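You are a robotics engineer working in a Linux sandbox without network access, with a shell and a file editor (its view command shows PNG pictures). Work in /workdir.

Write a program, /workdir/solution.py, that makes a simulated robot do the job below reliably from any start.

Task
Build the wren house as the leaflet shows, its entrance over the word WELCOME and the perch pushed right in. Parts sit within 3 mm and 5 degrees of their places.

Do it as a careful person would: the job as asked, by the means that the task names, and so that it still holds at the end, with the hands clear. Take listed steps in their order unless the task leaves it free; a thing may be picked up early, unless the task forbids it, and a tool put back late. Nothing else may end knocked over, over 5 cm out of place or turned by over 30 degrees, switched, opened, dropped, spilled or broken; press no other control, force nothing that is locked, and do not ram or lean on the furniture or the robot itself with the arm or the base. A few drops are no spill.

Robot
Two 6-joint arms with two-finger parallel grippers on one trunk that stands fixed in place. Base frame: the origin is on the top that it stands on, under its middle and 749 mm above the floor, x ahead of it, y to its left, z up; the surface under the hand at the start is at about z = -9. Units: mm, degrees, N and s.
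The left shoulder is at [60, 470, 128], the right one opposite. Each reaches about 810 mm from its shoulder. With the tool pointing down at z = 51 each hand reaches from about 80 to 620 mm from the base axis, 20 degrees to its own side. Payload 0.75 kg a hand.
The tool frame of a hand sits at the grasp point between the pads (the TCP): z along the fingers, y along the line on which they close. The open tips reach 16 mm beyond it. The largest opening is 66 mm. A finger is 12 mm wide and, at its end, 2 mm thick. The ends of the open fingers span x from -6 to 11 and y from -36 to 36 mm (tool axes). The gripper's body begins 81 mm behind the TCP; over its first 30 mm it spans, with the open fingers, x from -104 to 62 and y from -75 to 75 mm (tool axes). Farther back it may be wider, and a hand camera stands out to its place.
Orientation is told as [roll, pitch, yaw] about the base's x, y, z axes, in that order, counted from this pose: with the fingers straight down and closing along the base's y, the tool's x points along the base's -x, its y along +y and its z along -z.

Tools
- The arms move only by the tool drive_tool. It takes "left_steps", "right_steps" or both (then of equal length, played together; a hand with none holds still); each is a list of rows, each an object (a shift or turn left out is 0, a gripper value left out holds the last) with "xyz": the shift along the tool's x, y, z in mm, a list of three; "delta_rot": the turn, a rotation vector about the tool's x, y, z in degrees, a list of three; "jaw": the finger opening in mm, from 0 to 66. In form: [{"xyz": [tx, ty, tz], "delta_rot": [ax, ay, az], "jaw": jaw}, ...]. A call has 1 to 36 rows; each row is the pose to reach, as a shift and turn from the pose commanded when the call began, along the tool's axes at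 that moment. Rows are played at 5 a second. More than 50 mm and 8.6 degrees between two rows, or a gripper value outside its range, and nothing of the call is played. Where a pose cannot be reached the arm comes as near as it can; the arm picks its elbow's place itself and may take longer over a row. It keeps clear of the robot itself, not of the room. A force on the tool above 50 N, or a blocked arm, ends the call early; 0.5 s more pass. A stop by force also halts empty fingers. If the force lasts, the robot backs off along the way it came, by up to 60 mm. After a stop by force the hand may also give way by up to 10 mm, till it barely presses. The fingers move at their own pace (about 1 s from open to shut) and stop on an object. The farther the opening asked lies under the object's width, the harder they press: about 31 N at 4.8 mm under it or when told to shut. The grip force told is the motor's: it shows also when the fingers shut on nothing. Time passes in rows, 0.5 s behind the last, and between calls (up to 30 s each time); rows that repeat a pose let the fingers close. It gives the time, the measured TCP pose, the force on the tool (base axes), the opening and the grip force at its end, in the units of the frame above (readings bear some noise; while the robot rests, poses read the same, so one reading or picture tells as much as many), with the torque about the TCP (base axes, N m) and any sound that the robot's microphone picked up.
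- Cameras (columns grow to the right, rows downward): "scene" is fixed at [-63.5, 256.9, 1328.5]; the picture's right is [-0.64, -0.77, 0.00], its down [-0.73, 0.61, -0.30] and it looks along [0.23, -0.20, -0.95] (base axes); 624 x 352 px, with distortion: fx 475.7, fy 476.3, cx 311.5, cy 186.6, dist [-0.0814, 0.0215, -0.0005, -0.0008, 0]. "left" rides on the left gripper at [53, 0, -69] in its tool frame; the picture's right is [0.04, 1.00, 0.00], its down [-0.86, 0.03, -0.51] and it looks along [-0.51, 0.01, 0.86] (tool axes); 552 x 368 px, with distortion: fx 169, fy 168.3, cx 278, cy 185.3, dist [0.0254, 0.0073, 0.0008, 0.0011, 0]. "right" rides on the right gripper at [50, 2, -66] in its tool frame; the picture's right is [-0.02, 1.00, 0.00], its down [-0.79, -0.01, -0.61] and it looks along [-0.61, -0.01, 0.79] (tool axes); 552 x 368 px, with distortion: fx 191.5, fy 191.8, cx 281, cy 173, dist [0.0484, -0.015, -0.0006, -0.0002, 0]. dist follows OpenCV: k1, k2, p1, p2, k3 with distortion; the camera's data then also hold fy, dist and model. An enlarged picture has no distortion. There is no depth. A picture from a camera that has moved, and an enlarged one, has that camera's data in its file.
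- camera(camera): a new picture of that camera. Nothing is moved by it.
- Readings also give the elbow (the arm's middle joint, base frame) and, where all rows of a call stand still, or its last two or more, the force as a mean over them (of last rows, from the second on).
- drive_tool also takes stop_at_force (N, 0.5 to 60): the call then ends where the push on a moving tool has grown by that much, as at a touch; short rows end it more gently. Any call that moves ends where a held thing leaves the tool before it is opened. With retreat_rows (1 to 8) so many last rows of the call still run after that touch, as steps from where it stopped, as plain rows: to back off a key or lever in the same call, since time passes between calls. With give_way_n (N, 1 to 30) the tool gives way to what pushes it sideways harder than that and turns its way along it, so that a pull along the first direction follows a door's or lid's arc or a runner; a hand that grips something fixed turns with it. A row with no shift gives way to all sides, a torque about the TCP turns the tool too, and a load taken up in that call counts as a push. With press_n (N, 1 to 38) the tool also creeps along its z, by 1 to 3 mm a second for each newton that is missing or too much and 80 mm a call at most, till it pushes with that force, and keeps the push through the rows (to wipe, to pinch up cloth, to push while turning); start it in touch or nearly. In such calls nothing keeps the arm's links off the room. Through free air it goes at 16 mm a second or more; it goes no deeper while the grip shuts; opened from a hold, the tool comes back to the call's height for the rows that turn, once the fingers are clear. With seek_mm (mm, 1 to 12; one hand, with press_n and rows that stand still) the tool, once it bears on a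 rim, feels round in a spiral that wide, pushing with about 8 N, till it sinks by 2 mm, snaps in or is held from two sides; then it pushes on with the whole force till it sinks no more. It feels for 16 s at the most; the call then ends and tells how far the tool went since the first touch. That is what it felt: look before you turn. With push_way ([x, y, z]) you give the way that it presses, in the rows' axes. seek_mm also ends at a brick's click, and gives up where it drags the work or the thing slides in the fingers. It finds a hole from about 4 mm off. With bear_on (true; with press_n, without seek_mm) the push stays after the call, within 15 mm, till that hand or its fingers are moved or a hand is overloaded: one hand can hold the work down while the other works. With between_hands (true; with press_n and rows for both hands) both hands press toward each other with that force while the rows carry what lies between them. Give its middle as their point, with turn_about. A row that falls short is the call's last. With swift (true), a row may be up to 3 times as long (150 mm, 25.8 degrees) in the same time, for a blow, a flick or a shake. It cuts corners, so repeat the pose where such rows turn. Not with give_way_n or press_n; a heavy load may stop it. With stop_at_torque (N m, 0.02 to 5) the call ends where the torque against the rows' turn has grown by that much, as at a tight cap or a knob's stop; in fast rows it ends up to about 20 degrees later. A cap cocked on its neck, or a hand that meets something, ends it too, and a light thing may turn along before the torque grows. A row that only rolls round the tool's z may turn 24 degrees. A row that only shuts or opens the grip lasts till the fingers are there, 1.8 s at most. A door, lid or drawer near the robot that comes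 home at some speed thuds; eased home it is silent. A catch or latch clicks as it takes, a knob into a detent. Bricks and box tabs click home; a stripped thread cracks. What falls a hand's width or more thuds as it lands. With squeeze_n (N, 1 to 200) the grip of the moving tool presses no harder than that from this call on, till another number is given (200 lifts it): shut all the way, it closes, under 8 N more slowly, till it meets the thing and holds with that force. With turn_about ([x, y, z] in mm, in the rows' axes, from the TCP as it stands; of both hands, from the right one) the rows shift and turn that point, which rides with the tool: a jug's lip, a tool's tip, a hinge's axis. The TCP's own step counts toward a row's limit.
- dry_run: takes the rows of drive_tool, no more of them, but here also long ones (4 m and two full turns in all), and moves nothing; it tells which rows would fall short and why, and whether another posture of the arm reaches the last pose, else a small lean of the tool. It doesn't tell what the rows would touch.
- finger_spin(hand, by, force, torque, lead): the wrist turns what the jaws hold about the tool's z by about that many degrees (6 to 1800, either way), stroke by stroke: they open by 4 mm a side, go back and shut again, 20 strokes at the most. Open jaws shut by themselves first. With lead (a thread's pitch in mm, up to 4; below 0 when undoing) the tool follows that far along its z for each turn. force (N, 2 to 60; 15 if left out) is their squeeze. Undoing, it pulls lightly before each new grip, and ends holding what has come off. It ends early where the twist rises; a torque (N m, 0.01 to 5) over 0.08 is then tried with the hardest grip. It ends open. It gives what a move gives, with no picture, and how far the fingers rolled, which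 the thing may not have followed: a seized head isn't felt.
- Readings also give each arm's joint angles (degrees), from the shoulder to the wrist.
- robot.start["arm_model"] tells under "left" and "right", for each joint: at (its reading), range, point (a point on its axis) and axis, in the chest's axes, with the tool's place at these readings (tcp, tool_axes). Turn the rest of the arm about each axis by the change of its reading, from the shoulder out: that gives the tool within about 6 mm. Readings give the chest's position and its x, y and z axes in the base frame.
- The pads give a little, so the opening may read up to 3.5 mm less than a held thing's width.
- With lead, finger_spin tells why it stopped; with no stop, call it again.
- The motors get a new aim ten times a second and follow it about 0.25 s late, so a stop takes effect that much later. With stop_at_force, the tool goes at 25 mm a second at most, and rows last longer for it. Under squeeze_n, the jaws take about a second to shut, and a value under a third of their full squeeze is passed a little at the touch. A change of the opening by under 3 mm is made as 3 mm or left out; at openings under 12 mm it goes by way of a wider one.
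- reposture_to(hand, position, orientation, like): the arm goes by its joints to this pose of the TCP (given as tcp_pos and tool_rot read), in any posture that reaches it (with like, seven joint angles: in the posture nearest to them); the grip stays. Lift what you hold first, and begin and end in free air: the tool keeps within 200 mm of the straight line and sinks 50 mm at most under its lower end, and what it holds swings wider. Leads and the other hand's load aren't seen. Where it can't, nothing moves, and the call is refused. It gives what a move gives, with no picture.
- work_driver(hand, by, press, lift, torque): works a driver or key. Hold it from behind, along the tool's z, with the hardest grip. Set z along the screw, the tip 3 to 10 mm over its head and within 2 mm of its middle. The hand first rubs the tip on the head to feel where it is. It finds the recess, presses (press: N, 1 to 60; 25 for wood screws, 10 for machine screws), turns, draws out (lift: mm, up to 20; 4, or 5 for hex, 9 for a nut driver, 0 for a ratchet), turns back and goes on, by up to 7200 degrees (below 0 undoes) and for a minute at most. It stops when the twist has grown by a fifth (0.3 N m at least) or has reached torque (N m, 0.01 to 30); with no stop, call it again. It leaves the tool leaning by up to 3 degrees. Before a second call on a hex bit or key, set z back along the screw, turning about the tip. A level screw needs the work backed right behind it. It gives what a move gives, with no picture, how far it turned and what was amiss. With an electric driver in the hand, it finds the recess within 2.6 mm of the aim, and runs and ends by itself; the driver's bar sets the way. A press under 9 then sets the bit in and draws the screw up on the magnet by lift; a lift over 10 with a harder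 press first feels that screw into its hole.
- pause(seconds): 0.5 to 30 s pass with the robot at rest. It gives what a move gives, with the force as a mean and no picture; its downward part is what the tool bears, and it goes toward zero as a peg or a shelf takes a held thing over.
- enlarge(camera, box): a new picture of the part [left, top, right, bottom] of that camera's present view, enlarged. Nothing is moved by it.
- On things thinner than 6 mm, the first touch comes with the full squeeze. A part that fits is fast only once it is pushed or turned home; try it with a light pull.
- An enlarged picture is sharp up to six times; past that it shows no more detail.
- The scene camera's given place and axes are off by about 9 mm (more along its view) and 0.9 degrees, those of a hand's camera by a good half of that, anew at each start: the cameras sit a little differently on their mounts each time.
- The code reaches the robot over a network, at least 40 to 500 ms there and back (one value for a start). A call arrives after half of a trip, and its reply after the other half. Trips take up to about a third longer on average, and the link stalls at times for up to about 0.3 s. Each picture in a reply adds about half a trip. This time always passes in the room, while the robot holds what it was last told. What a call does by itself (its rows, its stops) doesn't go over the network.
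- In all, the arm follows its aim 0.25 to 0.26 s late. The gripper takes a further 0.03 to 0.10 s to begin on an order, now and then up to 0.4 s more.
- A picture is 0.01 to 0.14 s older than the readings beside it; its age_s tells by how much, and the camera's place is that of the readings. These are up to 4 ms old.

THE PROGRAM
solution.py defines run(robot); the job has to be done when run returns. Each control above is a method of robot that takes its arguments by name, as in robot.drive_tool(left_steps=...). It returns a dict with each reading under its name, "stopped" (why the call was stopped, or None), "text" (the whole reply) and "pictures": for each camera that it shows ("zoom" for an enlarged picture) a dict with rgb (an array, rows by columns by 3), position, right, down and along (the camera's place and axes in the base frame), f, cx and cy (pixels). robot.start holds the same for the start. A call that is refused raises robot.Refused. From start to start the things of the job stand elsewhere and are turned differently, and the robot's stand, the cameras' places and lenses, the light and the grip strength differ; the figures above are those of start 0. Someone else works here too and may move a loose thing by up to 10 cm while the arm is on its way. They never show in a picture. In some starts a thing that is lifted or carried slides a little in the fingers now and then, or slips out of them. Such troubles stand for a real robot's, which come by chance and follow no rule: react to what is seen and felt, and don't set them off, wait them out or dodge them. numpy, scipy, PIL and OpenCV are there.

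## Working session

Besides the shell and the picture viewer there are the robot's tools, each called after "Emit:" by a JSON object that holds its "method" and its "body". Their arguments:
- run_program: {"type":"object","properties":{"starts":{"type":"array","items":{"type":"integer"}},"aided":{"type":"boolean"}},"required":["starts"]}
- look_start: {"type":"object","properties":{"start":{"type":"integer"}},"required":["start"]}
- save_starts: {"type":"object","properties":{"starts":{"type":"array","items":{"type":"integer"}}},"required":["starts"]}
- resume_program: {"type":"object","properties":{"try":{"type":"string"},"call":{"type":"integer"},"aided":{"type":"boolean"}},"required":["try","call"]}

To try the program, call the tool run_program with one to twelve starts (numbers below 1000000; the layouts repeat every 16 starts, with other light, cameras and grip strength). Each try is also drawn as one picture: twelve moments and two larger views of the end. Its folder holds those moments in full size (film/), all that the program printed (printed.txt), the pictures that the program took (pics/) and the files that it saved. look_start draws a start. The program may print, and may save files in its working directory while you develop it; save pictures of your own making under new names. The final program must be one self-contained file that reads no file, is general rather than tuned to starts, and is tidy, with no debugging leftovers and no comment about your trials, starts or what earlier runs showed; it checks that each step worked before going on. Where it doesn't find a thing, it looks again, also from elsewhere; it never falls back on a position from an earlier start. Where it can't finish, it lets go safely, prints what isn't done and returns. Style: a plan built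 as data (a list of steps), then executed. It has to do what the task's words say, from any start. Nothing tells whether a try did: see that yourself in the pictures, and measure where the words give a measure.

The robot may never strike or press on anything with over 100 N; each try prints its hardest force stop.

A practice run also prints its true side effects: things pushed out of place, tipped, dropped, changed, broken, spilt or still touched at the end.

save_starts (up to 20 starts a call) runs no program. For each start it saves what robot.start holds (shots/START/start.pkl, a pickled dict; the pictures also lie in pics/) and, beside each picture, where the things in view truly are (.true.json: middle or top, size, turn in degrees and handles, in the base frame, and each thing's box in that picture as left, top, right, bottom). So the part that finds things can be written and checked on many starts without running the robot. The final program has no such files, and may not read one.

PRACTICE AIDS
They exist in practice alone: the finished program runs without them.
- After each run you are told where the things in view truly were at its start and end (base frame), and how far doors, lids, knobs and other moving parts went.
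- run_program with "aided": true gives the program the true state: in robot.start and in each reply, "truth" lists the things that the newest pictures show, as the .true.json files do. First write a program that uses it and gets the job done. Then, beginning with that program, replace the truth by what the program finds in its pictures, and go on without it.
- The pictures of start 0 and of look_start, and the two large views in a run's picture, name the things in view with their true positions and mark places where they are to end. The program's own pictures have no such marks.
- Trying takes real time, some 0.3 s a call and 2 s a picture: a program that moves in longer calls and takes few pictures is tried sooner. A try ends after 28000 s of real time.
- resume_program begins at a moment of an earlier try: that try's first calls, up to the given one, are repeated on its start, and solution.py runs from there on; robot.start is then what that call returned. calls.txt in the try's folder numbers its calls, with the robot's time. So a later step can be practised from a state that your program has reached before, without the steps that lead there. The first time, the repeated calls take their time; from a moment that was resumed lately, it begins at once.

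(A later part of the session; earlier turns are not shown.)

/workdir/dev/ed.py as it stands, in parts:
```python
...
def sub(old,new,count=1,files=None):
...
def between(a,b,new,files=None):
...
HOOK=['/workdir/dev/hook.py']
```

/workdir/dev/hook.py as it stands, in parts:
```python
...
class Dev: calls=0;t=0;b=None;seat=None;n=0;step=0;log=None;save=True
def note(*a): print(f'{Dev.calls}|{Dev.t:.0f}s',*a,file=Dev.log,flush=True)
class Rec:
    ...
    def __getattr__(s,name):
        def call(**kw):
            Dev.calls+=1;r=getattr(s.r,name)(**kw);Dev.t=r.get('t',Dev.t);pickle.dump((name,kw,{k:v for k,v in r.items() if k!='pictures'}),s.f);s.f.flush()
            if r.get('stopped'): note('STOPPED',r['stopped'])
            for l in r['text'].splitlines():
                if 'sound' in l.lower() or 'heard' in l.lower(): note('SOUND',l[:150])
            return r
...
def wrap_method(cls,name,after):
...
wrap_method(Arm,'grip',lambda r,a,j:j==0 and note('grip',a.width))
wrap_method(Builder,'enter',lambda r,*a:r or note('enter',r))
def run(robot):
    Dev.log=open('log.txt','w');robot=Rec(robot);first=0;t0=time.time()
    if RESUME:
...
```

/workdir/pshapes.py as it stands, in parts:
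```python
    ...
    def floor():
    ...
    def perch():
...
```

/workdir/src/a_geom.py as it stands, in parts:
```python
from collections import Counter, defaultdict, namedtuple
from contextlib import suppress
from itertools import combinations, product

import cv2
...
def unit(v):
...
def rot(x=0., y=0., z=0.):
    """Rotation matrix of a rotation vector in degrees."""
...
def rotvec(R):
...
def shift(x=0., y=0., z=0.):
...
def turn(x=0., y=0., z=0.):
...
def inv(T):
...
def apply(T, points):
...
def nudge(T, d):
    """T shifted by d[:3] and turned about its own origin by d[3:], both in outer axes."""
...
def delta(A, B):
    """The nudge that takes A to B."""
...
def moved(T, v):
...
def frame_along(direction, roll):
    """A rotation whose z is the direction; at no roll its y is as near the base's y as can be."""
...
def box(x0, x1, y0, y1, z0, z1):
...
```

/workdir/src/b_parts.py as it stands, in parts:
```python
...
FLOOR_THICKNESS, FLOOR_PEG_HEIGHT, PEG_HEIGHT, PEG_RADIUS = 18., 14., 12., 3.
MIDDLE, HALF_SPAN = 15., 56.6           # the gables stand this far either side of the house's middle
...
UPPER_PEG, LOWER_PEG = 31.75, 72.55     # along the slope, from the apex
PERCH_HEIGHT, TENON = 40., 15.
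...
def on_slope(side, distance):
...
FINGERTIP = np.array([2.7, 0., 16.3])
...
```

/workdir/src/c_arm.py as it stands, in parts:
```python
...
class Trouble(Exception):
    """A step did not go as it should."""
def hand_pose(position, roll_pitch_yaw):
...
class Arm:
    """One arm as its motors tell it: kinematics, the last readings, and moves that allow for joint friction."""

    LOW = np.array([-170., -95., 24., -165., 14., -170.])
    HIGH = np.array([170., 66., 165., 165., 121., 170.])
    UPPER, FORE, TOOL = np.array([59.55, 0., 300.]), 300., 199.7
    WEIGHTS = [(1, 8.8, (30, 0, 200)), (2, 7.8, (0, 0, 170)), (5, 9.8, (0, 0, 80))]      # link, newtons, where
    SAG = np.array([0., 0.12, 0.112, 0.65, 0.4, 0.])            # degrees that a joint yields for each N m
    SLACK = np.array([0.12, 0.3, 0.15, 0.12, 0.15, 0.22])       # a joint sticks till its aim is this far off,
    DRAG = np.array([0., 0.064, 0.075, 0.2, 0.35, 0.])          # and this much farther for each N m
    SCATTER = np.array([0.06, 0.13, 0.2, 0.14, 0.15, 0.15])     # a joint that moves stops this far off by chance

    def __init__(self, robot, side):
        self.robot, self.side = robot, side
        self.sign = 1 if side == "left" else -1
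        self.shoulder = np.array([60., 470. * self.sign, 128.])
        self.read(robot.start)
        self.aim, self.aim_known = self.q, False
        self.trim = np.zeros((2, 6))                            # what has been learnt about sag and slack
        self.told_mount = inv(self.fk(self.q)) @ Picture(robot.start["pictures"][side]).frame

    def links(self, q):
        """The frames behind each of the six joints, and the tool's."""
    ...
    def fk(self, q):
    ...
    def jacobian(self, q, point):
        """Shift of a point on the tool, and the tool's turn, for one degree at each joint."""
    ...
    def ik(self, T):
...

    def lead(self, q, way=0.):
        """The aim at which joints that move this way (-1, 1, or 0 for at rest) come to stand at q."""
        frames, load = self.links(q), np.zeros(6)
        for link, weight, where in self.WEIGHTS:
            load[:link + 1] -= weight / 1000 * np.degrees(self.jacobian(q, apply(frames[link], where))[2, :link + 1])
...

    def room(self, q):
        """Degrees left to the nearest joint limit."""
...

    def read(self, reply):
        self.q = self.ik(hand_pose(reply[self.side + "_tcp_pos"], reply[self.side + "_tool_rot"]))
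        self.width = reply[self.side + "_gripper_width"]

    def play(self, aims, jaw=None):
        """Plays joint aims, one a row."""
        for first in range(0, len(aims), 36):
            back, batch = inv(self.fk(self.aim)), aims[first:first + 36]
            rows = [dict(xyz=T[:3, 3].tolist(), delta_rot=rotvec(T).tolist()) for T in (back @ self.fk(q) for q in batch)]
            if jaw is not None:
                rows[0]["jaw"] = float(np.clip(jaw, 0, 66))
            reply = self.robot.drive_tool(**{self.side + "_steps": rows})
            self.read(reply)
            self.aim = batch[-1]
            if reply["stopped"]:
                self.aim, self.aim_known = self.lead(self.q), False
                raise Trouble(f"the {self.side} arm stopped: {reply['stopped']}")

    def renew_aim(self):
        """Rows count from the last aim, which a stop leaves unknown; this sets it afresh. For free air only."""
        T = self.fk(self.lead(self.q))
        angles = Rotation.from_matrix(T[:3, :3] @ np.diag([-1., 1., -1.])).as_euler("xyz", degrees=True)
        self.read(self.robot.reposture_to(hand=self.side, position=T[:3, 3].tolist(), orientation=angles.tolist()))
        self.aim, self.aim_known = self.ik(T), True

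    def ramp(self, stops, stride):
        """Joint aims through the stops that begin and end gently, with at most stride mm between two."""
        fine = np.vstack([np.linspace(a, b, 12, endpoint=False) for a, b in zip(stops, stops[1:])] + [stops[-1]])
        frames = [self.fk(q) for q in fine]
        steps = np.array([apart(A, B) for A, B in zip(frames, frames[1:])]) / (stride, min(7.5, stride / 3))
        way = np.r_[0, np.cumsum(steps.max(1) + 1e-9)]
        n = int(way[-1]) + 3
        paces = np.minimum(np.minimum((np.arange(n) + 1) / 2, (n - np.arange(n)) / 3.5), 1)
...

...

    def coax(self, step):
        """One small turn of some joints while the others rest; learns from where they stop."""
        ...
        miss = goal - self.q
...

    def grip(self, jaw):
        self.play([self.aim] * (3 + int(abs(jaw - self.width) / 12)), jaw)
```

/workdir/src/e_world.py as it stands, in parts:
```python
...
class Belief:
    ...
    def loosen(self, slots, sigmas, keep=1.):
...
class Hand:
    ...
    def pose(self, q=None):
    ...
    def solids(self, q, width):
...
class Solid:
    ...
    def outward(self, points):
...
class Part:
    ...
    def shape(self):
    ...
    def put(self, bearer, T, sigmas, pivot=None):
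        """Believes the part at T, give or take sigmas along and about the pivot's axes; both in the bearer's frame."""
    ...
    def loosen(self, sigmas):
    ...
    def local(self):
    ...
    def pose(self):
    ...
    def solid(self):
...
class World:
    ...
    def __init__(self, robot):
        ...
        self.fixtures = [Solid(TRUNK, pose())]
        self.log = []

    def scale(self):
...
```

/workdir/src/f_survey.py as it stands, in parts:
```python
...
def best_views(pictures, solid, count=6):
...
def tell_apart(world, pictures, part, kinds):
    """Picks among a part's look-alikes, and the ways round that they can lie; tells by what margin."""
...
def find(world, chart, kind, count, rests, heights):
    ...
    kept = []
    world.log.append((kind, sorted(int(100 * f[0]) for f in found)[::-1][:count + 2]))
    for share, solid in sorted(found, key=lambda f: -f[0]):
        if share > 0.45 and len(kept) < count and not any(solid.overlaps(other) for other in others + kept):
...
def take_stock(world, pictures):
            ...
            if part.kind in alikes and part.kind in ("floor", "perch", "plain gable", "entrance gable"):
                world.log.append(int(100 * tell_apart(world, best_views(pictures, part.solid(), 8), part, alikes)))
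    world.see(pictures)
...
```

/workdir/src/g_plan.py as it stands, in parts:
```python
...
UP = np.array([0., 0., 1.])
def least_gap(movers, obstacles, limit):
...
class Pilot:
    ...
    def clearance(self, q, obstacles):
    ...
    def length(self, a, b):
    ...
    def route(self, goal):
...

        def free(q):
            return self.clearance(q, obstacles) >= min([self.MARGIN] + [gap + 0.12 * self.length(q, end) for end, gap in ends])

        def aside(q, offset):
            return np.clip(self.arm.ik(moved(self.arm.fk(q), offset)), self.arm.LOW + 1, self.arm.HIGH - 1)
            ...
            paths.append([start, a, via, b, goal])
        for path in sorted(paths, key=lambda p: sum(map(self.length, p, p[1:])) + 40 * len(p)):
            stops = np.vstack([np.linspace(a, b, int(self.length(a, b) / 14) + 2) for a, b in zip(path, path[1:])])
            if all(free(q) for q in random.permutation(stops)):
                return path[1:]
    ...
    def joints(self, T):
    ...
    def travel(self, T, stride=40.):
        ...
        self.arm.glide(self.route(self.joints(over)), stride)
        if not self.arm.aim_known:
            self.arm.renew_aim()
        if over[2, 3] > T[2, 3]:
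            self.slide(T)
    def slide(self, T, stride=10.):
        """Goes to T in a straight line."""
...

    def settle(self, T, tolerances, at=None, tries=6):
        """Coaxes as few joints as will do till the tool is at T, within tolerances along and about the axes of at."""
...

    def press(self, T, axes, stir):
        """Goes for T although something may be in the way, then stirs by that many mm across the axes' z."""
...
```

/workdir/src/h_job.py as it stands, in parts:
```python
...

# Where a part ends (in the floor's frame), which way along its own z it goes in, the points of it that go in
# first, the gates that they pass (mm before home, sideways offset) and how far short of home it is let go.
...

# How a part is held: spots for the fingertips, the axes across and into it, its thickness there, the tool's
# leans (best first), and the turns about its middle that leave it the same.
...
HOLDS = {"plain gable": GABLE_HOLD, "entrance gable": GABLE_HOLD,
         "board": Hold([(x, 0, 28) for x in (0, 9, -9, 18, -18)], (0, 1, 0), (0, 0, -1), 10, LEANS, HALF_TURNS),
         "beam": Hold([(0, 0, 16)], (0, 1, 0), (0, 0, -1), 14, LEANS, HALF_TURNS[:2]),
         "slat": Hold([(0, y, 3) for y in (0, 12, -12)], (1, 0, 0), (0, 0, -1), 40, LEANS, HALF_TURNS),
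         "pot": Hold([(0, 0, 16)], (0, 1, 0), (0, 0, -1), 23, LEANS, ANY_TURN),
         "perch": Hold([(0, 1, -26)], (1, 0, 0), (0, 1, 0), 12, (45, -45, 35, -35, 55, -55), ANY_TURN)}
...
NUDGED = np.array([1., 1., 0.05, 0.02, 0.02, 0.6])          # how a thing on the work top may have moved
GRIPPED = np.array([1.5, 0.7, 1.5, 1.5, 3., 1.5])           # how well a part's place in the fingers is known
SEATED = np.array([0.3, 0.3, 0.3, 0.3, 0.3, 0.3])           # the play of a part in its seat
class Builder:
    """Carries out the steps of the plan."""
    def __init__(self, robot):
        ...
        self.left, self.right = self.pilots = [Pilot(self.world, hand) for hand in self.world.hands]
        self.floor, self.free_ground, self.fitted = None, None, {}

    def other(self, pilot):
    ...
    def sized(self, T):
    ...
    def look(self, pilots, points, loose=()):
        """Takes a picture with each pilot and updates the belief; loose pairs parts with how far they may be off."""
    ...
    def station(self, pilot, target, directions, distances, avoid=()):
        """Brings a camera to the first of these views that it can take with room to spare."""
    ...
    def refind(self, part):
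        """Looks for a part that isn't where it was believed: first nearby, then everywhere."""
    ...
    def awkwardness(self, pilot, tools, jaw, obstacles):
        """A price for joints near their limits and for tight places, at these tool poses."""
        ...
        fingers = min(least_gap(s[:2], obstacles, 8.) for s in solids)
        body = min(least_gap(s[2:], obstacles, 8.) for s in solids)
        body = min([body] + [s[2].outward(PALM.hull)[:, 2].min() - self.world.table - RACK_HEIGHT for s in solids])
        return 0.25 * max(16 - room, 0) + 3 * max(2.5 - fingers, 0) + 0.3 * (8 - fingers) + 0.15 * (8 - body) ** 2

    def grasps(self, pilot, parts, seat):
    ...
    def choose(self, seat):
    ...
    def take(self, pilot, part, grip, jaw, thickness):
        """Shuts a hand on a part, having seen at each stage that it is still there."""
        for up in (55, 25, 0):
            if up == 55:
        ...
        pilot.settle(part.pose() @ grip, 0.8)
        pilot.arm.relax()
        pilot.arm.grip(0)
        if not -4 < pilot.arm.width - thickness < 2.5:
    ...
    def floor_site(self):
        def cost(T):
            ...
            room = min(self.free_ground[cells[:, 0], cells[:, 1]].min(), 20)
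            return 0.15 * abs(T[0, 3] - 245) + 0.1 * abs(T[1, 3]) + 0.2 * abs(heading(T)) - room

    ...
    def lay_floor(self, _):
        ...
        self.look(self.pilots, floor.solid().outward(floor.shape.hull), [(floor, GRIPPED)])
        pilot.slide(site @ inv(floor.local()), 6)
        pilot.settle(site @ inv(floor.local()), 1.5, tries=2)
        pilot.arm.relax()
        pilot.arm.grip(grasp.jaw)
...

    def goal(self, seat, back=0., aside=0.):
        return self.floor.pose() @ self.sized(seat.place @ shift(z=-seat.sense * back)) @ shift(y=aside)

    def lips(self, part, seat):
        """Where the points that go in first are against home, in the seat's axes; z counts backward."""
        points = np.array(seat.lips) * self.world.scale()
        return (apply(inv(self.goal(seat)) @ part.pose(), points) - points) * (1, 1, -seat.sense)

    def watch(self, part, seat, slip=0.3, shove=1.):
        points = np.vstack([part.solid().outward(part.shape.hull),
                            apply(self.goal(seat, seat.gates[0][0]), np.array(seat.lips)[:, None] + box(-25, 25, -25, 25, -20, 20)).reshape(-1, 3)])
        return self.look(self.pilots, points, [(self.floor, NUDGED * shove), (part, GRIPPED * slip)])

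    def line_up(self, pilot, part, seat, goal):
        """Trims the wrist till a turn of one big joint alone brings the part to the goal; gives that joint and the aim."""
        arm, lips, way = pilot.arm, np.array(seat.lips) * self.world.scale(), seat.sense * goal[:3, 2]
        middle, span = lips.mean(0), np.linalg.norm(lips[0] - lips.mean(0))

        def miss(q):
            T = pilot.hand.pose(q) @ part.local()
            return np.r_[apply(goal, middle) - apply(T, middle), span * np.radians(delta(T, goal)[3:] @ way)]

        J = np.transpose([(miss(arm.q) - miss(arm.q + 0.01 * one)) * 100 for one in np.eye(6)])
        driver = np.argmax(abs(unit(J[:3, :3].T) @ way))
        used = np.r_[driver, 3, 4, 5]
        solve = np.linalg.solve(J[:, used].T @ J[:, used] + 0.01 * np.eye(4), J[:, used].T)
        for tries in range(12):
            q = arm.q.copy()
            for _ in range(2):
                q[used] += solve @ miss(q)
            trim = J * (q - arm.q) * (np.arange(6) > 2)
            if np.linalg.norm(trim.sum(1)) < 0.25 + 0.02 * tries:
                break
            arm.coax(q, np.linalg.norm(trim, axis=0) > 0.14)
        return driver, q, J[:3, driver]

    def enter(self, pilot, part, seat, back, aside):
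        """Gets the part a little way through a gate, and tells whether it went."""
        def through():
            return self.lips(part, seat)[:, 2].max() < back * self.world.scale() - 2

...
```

```bash
cd /workdir/dev && cat > e1.py <<'E'
from ed import *
sub('''from contextlib import suppress
''','''from contextlib import suppress
from dataclasses import dataclass
''')
sub('''        self.aim, self.aim_known = self.q, False
        self.trim = np.zeros((2, 6))                            # what has been learnt about sag and slack
''','''        self.aim = self.q
''')
sub('''    SCATTER = np.array([0.06, 0.13, 0.2, 0.14, 0.15, 0.15])     # a joint that moves stops this far off by chance
''','')
sub('''    SAG = np.array([0., 0.12, 0.112, 0.65, 0.4, 0.])            #''','''    SAG = np.array([0.12, 0.12, 0.112, 0.65, 0.4, 0.6])         #''')
sub('''    SLACK = np.array([0.12, 0.3, 0.15, 0.12, 0.15, 0.22])       #''','''    SLACK = np.array([0.16, 0.25, 0.15, 0.12, 0.12, 0.18])      #''')
between('''    def lead(self''','''    def room(self''','''    def lead(self, q, way=0., push=(0, 0, 0)):
        """The aim at which joints that move this way (-1, 1, or 0 for at rest) stand at q and push with a force."""
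        frames, load = self.links(q), np.zeros(6)
        for link, force, where in [(link, (0, 0, weight), where) for link, weight, where in self.WEIGHTS] + [(6, push, FINGERTIP)]:
            load[:link + 1] += np.degrees(force @ self.jacobian(q, apply(frames[link], where))[:3, :link + 1]) / 1000
        return q + self.SAG * load + way * (self.SLACK + self.DRAG * abs(load))

''')
between('''    def read(self''','''    def ramp(self''','''    def read(self, reply):
        self.q = self.ik(hand_pose(reply[self.side + "_tcp_pos"], reply[self.side + "_tool_rot"]))
        self.width, self.posture = reply[self.side + "_gripper_width"], list(reply[self.side + "_joint angles"])
        if reply.get("stopped"):
            self.aim = self.lead(self.q)
            raise Trouble(f"the {self.side} arm stopped: {reply['stopped']}")

    def play(self, aims, jaw=None):
        """Plays joint aims, one a row."""
        for first in range(0, len(aims), 36):
            back, batch = inv(self.fk(self.aim)), aims[first:first + 36]
            rows = [dict(xyz=T[:3, 3].tolist(), delta_rot=rotvec(T).tolist()) for T in (back @ self.fk(q) for q in batch)]
            if jaw is not None:
                rows[0]["jaw"] = float(np.clip(jaw, 0, 66))
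            reply = self.robot.drive_tool(**{self.side + "_steps": rows})
            self.aim = batch[-1]
            self.read(reply)

    def hop(self, T):
        """Aims at a pose nearby outright, which lands more exactly than rows do."""
        if self.room(self.ik(T)) < -5:
            raise Trouble(f"a place is out of the {self.side} hand's reach")
        angles = Rotation.from_matrix(T[:3, :3] @ np.diag([-1., 1., -1.])).as_euler("xyz", degrees=True)
        try:
            reply = self.robot.reposture_to(hand=self.side, position=T[:3, 3].tolist(), orientation=angles.tolist(), like=self.posture)
        except self.robot.Refused:
            self.play(self.ramp([self.aim, self.ik(T)], 5))
        else:
            self.aim = self.ik(T)
            self.read(reply)

''')
between('''    def coax(self''','''    def grip(self''','''    def lean(self, q, force):
        """Goes for q and pushes on from there with a force."""
        way = np.clip(unit(force) @ self.jacobian(q, apply(self.fk(q), FINGERTIP))[:3], -1, 1)
        self.play(self.ramp([self.aim, self.lead(q, way, force)], 3))

    def relax(self):
        self.play(list(np.linspace(self.aim, self.lead(self.q), 3)[1:]))

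''')
sub('''        if not self.arm.aim_known:
            self.arm.renew_aim()
''','''        self.arm.hop(self.arm.fk(self.arm.aim))
''')
between('''    def settle(self''','''    def press(self''','''    def approach(self, T, point, back, tolerance, side=(1, 0, 0)):
        """Backs off and comes up to T, always the same way, till a point on the tool stops within the tolerance."""
        arm, at = self.arm, pose(point)
        goal, swing = arm.fk(self.joints(T)) @ at, unit(np.cross(UP, T[:3, 3] - arm.shoulder))
        away = 17 * back + swing * np.sign(swing @ (back + 0.2 * np.array(side))) * max(7 - 17 * abs(swing @ back), 0)
        weights = np.kron(np.eye(2), frame_along(back, 0).T) / np.c_[[1, 1, 3, 1.8, 1.8, 0.8]] / tolerance
        for done in range(9):
            miss = delta(arm.fk(arm.q) @ at, goal)
            off, turned = np.linalg.norm((weights @ miss).reshape(2, 3), axis=1) / (1 + 0.08 * done)
            if max(off, turned) < 1:
                break
            aim = nudge(arm.fk(arm.aim) @ at, miss * np.repeat((0.75 if off < 2 else 1, turned > 1), 3)) @ inv(at)
            arm.hop(moved(aim, away))
            arm.hop(aim)

    def advance(self, T, point, tries=2):
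        """Shifts the tool, without turning it, till a point on it is where it would be at T."""
        arm, goal = self.arm, apply(self.arm.fk(self.joints(T)), point)
        way = unit(goal - apply(arm.fk(arm.q), point))
        for _ in range(tries):
            miss = goal - apply(arm.fk(arm.q), point)
            if miss @ way > 0.9:
                arm.hop(moved(arm.fk(arm.aim), miss))

''')
between('''        def free(q):''','''        def aside(q''','''        def free(q, margin):
            return self.clearance(q, obstacles) >= min([margin] + [gap + margin * self.length(q, end) / 110 for end, gap in ends])

''')
sub('''        for path in sorted(paths, key=lambda p: sum(map(self.length, p, p[1:])) + 40 * len(p)):
''','''        paths.sort(key=lambda p: sum(map(self.length, p, p[1:])) + 40 * len(p))
        for margin, path in product((self.MARGIN, 6, 2), paths):
''')
sub('''all(free(q) for q in''','''all(free(q, margin) for q in''')
sub('''        self.log = []
''','')
sub('''    world.log.append((kind, sorted(int(100 * f[0]) for f in found)[::-1][:count + 2]))
''','')
sub('''world.log.append(int(100 * tell_apart(world, best_views(pictures, part.solid(), 8), part, alikes)))''','''tell_apart(world, best_views(pictures, part.solid(), 8), part, alikes)''')

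between('''# Where a part ends (in''','''# How a part is held''','''@dataclass(eq=False)
class Seat:
    """Where a part goes, and how. Lengths are those of the kit at its nominal size."""
    kind: str
    place: np.ndarray                   # its pose when home, in the floor's frame
    hosts: tuple                        # the parts that take it, besides the floor
    lips: list                          # the points of it that go in first
    knobs: list                         # where to press to get each of these home
    gates: tuple = ((PEG_HEIGHT, 0),)   # the edges that the lips pass: how far before home, and how far aside to keep
    short: float = 0.                   # it is let go this far before home, where the fingers would be in the way
    sense: int = -1                     # which way along its own z it goes in
    tight: bool = False                 # it takes a firm push, with the other hand behind the house


Step = namedtuple("Step", "title action seat")
GABLES = ("plain gable", "entrance gable")


def gable_seat(kind, end):
    return Seat(kind, shift(y=MIDDLE + end * HALF_SPAN) @ turn(z=90 + 90 * end), (), [(-30, 0, 0), (30, 0, 0)],
                [(0, 0, 112)] * 2, ((FLOOR_PEG_HEIGHT, 0),))


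def board_seat(side, height):
    return Seat("board", shift(54 * side, MIDDLE, height) @ turn(z=-90 * side), GABLES, [(-51, 0, 0), (51, 0, 0)],
                [(-20, 0, 40), (20, 0, 40)], ((94 - height, 0.9), (86.4 - height, -0.4)), 0 if height else 10)


def slat_seat(side, distance, short):
    return Seat("slat", shift(y=MIDDLE) @ on_slope(side, distance), GABLES, [(0, -HALF_SPAN, 0), (0, HALF_SPAN, 0)],
                [(0, -38, 9), (0, 38, 9)], short=short)


BEAM_SEAT = Seat("beam", shift(0, MIDDLE, 107) @ turn(z=90), GABLES, [(-56.5, 0, 5), (56.5, 0, 5)],
                 [(-45, 0, 30), (45, 0, 30)], ((10.9, 0), (5, 0)))
POT_SEAT = Seat("pot", shift(0, MIDDLE, 137), ("beam",), [(0, 0, 0)], [(0, 9, 36)])
PERCH_SEAT = Seat("perch", shift(0, MIDDLE - HALF_SPAN - 8, PERCH_HEIGHT) @ turn(x=-90), ("entrance gable",),
                  [(0, 0, TENON)], [(0, 0, -42)], ((TENON, 0),), sense=1, tight=True)

PLAN = [
    Step("find the parts", "survey", None),
    Step("lay the floor within reach of both hands", "lay_floor", None),
    Step("plain gable onto the back pegs", "fit", gable_seat("plain gable", 1)),
    Step("entrance gable onto the pegs over WELCOME", "fit", gable_seat("entrance gable", -1)),
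    Step("first lower side board", "fit", board_seat(1, 0)),
    Step("second lower side board", "fit", board_seat(-1, 0)),
    Step("first upper side board", "fit", board_seat(-1, 40)),
    Step("second upper side board", "fit", board_seat(1, 40)),
    Step("ridge beam", "fit", BEAM_SEAT),
    Step("first lower roof slat", "fit", slat_seat(1, LOWER_PEG, 0)),
    Step("second lower roof slat", "fit", slat_seat(-1, LOWER_PEG, 0)),
    Step("first upper roof slat", "fit", slat_seat(-1, UPPER_PEG, 6)),
    Step("second upper roof slat", "fit", slat_seat(1, UPPER_PEG, 6)),
    Step("chimney pot", "fit", POT_SEAT),
    Step("perch, pushed right in", "fit", PERCH_SEAT),
]

''')
sub('''        self.floor, self.free_ground, self.fitted = None, None, {}
''','''        self.floor, self.free_ground, self.grasp, self.fitted = None, None, None, {}
''')
sub('''        body = min(least_gap(s[2:], obstacles, 8.) for s in solids)
''','''        body = min(least_gap(s[2:], obstacles, 16.) for s in solids)
''')
sub('''        return 0.25 * max(16 - room, 0) + 3 * max(2.5 - fingers, 0) + 0.3 * (8 - fingers) + 0.15 * (8 - body) ** 2
''','''        strain = 0.25 * max(16 - room, 0) + 0.07 * max(60 - min(q[2] for q in joints), 0)
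        return strain + 3 * max(2.5 - fingers, 0) + 0.3 * (8 - fingers) + 0.15 * (16 - body + max(8 - body, 0) ** 2)
''')
between('''        for up in (55, 25, 0):''','''        pilot.arm.relax()
        pilot.arm.grip(0)''','''        pilot.travel(moved(part.pose() @ grip, UP * 55))
        pilot.arm.grip(max(jaw, 40))
        for up, doubt in ((55, 4), (27, 1), (0, 1)):
            if self.look([pilot], part.solid().outward(part.shape.hull), [(part, NUDGED * doubt)])[part] < 0.4:
                pilot.slide(moved(pilot.hand.pose(), UP * (60 - up)))
                self.refind(part)
                raise Trouble(f"the {part.kind} had been moved")
            if up == 55:
                pilot.arm.grip(jaw)
                pilot.slide(moved(part.pose() @ grip, UP * 27))
            elif up:
                pilot.approach(moved(part.pose() @ grip, UP * up), FINGERTIP, UP, 0.3 + (jaw - thickness) / 25)
                pilot.advance(part.pose() @ grip, FINGERTIP, 3)
''')
sub('''        pilot.slide(site @ inv(floor.local()), 6)
        pilot.settle(site @ inv(floor.local()), 1.5, tries=2)
''','''        pilot.slide(site @ inv(floor.local()), 6)
        pilot.advance(site @ inv(floor.local()), FINGERTIP, 1)
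''')
sub('abs(T[0, 3] - 245)','abs(T[0, 3] - 255)')
between('''    def goal(self''',None,'''    def goal(self, seat, back=0., aside=0.):
        """A part's pose so far before home; it follows the play of the parts that take it."""
        T = self.floor.pose() @ self.sized(seat.place @ shift(z=-seat.sense * back))
        hosts = [(part.pose(), self.floor.pose() @ self.sized(s.place)) for s, part in self.fitted.items() if s.kind in seat.hosts]
        if hosts:
            lips = apply(T, np.array(seat.lips) * self.world.scale())
            nearest = [min(hosts, key=lambda host: np.linalg.norm(host[0][:3, 3] - lip)) for lip in lips]
            there = np.array([apply(seen @ inv(meant), lip) for (seen, meant), lip in zip(nearest, lips)])
            spin = np.degrees(np.cross(unit(lips[-1] - lips[0]), unit(there[-1] - there[0])))
            T = nudge(T, np.r_[(there - lips).mean(0), spin])
        return T @ shift(y=aside)

    def lips(self, part, seat):
        """Where the points that go in first are against home, in the seat's axes; z counts backward."""
        points = np.array(seat.lips) * self.world.scale()
        return (apply(inv(self.goal(seat)) @ part.pose(), points) - points) * (1, 1, -seat.sense)

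    def to_go(self, part, seat):
        return self.lips(part, seat)[:, 2].max() / self.world.scale()

    def watch(self, part, seat, slip=0.3, shove=1.):
        """Looks with both hands at a part and its seat."""
        points = np.vstack([part.solid().outward(part.shape.hull),
                            apply(self.goal(seat, seat.gates[0][0]), np.array(seat.lips)[:, None] + box(-25, 25, -25, 25, -20, 20)).reshape(-1, 3)])
        for other in self.fitted.values():
            other.loosen(SEATED * 0.25 * shove)
        shown = self.look(self.pilots, points, [(self.floor, NUDGED * shove), (part, GRIPPED * slip)])
        if shown[part] < 0.35:
            raise Trouble(f"the {part.kind} doesn't show where it should")

    def post_watcher(self, pilot, seat, tools):
        """Brings the other hand to where it sees the seat and is out of the way of the tool at these poses."""
        watcher, side = self.other(pilot), np.sign(seat.place[0, 3] + 0.1)
        directions = [(-side * slant, -watcher.arm.sign, -0.5) for slant in (0.25, 0, -0.25)]
        if seat.tight:
            directions = [(x, y, z) for z in (-0.8, -1.3, -2) for y in (0.4, 0.2, 0) for x in (1, -1)] + directions
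        self.station(watcher, apply(self.goal(seat, seat.gates[0][0]), np.mean(seat.lips, 0)), directions @ self.floor.pose()[:3, :3].T,
                     (230, 270, 320), [solid for T in tools for solid in pilot.hand.solids(pilot.joints(T), 40)])

    def poke(self, pilots, T, leans, jaw, but):
        """The hand and tool pose that best put the fingertips on T's origin, coming along its z."""
        def cost(option):
            pilot, tool = option
            tools = [moved(tool, -T[:3, 2] * back) for back in (0, 25)]
            return self.awkwardness(pilot, tools, jaw, obstacles) - 10 * tool[:3, 2] @ T[:3, 2]

        obstacles = pilots[0].obstacles(but, other_arm=False)
        return min(((pilot, T @ turn(z=roll) @ turn(y=lean) @ pose(-FINGERTIP)) for pilot in pilots
                    for roll in range(0, 360, 90) for lean in leans), key=cost)

    def back_up(self, backer):
        """Sets a hand's fingertips against the back of the house, opposite the perch."""
        wall = self.floor.pose() @ self.sized(shift(0, MIDDLE + HALF_SPAN + 8, PERCH_HEIGHT) @ turn(x=90))
        _, tool = self.poke([backer], wall @ shift(z=-4), (35, -35, 45, -45, 55, -55), 50, [])
        backer.travel(moved(tool, -wall[:3, 2] * 25))
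        backer.arm.grip(50)
        backer.slide(tool, 4)

    def enter(self, pilot, part, seat, offset):
        """Lines a part up before its gates, with an offset, and takes it through them; tells whether it went."""
        def tool(back, aside):
            return self.goal(seat, back, aside) @ pose(offset) @ inv(part.local())

        (first, aside), axes = seat.gates[0], self.goal(seat)[:3, :3]
        lip = apply(part.local(), np.mean(seat.lips, 0) * self.world.scale())
        for _ in range(4):
            before = pilot.arm.aim
            pilot.approach(tool(first + 4, aside), lip, -seat.sense * axes[:, 2], 0.4, axes[:, 1])
            if pilot.arm.aim is before:
                break
            self.watch(part, seat, 0.15)
        for back, aside in seat.gates:
            if self.to_go(part, seat) > back - 2.5:
                pilot.advance(tool(back - 4.5, aside), lip)
                self.watch(part, seat, 0.5, 2.)
            if seat.tight or self.to_go(part, seat) > back - 2 and np.ptp(self.lips(part, seat)[:, 2]) < 2.5:
                self.urge(pilot, tool(back - 5, aside), seat, 1)
                self.watch(part, seat, 0.5, 2.)
            if self.to_go(part, seat) > back - 2:
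                return False
        return True

    def urge(self, pilot, tool, seat, effort):
        """Presses a held part on toward a pose of the tool."""
        axes = self.goal(seat)[:3, :3]
        if seat.tight:
            backer, force = self.other(pilot).arm, axes[:, 2] * seat.sense * (3 + 5 * effort)
            pilot.arm.lean(pilot.joints(tool), force)
            backer.lean(backer.q, -0.7 * force)
        else:
            pilot.press(moved(tool, axes[:, 2] * seat.sense * 2 * effort), axes, min(effort, 2))

    def insert(self, pilot, part, seat):
        """Takes a held part into its seat."""
        first, aside = seat.gates[0]
        self.post_watcher(pilot, seat, [self.goal(seat, back) @ inv(part.local()) for back in (0, first + 25)])
        pilot.travel(self.goal(seat, first + 22) @ inv(part.local()), 30)
        self.watch(part, seat, 1.)
        offset = np.zeros(3)
        for tries in range(8):
            pilot.slide(self.goal(seat, first + 10, aside) @ inv(part.local()), 6)
            self.watch(part, seat, 0.3, 1. + bool(tries))
            if seat.tight and not tries:
                self.back_up(self.other(pilot))
                self.watch(part, seat, 0.1, 2.)
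            if self.enter(pilot, part, seat, offset):
                break
            sunk = -self.lips(part, seat)[:, 2] @ (seat.lips - np.mean(seat.lips, 0))
            offset = 0.15 * tries * rot(z=137.5 * tries)[1] + (seat.kind == "board") * np.clip(sunk / 200, -0.6, 0.6)
        else:
            pilot.slide(self.goal(seat, first + 22) @ inv(part.local()), 6)
            raise Trouble(f"the {part.kind} won't go in")
        for effort in range(8 if seat.tight else 3):
            if self.to_go(part, seat) < seat.short * 1.3 + (0.5 if seat.tight else 1.2) or np.ptp(self.lips(part, seat)[:, 2]) > 10:
                break
            self.urge(pilot, self.goal(seat, seat.short - 1) @ inv(part.local()), seat, effort)
            self.watch(part, seat, 0.5, 2.)

    def let_go(self, pilot, part, seat):
        if seat.tight:
            pilot.arm.relax()
            self.other(pilot).arm.relax()
        pilot.arm.relax()
        pilot.arm.grip(pilot.arm.width + 8)
        self.fitted[seat], self.grasp, left = part, None, max(self.to_go(part, seat), 0)
        part.put(self.floor, inv(self.floor.pose()) @ self.goal(seat, left / 3), SEATED * (1, 1, 1 + 1.5 * left, 1 + left / 2, 1 + left / 2, 1),
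                 self.sized(seat.place))
        pilot.slide(moved(pilot.hand.pose(), -seat.sense * self.goal(seat)[:3, 2] * 40))

    def tamp(self, part, seat, effort):
        """Presses with shut fingers on the end of a part that isn't home."""
        knob = self.sized(pose(seat.knobs[self.lips(part, seat)[:, 2].argmax()], rot(x=90 - 90 * seat.sense)))
        pilot, tool = self.poke(self.pilots, self.goal(seat) @ knob, HOLDS[seat.kind].leans, 0, [part])
        back = -seat.sense * self.goal(seat)[:3, 2]
        start = moved(tool, back * (self.to_go(part, seat) + 30))
        self.post_watcher(pilot, seat, [tool, start])
        if seat.tight:
            self.back_up(self.other(pilot))
        pilot.travel(start)
        pilot.arm.grip(0)
        pilot.slide(moved(tool, back * (self.to_go(part, seat) + 5)), 6)
        self.urge(pilot, moved(tool, -back), seat, effort * (1 + 2 * seat.tight))
        pilot.slide(start)
        pilot.arm.grip(40)

    def fit(self, seat):
        if seat not in self.fitted:
            if not self.grasp:
                grasp = self.choose(seat)
                self.take(grasp.pilot, grasp.part, grasp.twin @ grasp.grip, grasp.jaw, HOLDS[seat.kind].thickness * self.world.scale())
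                grasp.part.put(grasp.pilot.hand, grasp.part.local() @ grasp.twin @ inv(grasp.seat_twin), GRIPPED, pose(FINGERTIP))
                self.grasp = grasp
                grasp.pilot.slide(moved(grasp.pilot.hand.pose(), UP * 45))
            self.insert(self.grasp.pilot, self.grasp.part, seat)
            self.let_go(self.grasp.pilot, self.grasp.part, seat)
        part = self.fitted[seat]
        for effort in range(4):
            self.watch(part, seat, 0.3 + 0.7 * bool(effort), 2.)
            if self.to_go(part, seat) < 1.3:
                return
            self.tamp(part, seat, effort)
        raise Trouble(f"the {part.kind} won't go home")


def run(robot):
    builder = Builder(robot)
''')
sub('''wrap_method(Builder,'enter',lambda r,*a:r or note('enter',r))''','''wrap_method(Builder,'enter',lambda r,*a:r or note('enter',r))
wrap_method(Builder,'tamp',lambda r,*a:note('tamp'))
wrap_method(Builder,'urge',lambda r,*a:a[-1] and note('urge',a[-1]))''',files=HOOK)
sub('''            Dev.calls+=1;r=getattr(s.r,name)(**kw);Dev.t''','''            try: r=getattr(s.r,name)(**kw)
            except s.Refused as e: note('REFUSED',name,str(e)[:200]);raise
            if name=='reposture_to' and r['t']-Dev.t>4: note('slow hop',r['t']-Dev.t)
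            Dev.calls+=1;Dev.t''',files=HOOK)
E
python3 e1.py && python3 t_plan.py
```

```text
0 site [255. -10.] 0 leaf [array([496., -75.])] r12 | l4/0 l4/10 l5/10 l5/10 l1/0 l2/0 r2/0 r6/20 r7/20 r15/10 r17/10 r2/10 r5/35 14s
1 site [255.   0.] 0 leaf [array([525., -30.])] r11 | l1/0 l3/10 l5/10 l5/0 l3/0 l2/0 r2/10 r7/30 r8/30 r15/10 r19/20 r3/10 r5/35 13s
2 site [255. -30.] 0 leaf [array([511., -55.])] r11 | l1/0 l8/30 l6/10 l7/0 l2/0 l3/10 r1/0 r6/20 r6/20 r15/0 r16/10 r2/0 r5/35 13s
3 site [255.  10.] 0 leaf [array([486.,   5.])] r11 | l1/0 l2/0 l6/0 l6/0 l1/0 l1/0 r2/10 r8/30 r11/30 r14/0 r20/20 r3/10 r6/35 17s
4 site [255.   0.] 0 leaf [array([528.,  15.])] l12 | l1/0 l3/10 l5/10 l5/10 l1/0 l2/0 r2/0 r7/20 r8/20 r12/0 r16/10 r2/10 r7/35 10s
5 site [255.  -5.] 0 leaf [array([540., -78.])] r12 | l1/0 l3/10 l5/10 l5/10 l2/0 l2/0 r2/0 r7/20 r7/20 r13/0 r17/10 r2/10 r5/35 10s
6 site [255.   0.] 0 leaf [array([530.,  12.])] l13 | l1/0 l3/10 l5/10 l6/0 l1/0 l2/0 r2/10 r8/30 r8/30 r15/0 r18/20 r3/10 r6/35 11s
7 site [255. -20.] 0 leaf [array([546., -48.])] r11 | l1/0 l11/20 l7/0 l7/0 l1/0 l3/10 r2/0 r8/20 r7/30 r18/10 r19/10 r2/10 FAIL 11s
8 site [255.   0.] 0 leaf [array([541., -15.])] l14 | l1/0 l3/10 l5/10 l5/10 l1/0 l2/0 r2/10 r7/20 r8/20 r13/0 r17/20 r3/10 r5/35 12s
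9 site [255.  15.] 0 leaf [array([481.,  42.])] l12 | l1/0 l2/0 l7/0 l7/0 l1/0 l1/0 r3/10 r8/30 r10/30 r14/0 r21/20 r4/20 r7/35 13s
10 site [255.  35.] 0 leaf [array([494.,  12.])] r11 | l1/0 l1/0 l5/10 l5/10 l1/0 l1/0 r3/10 r8/30 r11/30 r11/0 r21/20 r4/20 r5/35 10s
11 site [255.   0.] 0 leaf [array([521.,  20.])] r12 | l1/0 l3/10 l6/10 l6/10 l1/0 l2/0 r2/10 r7/30 r9/30 r16/0 r18/20 r3/10 r5/35 11s
```

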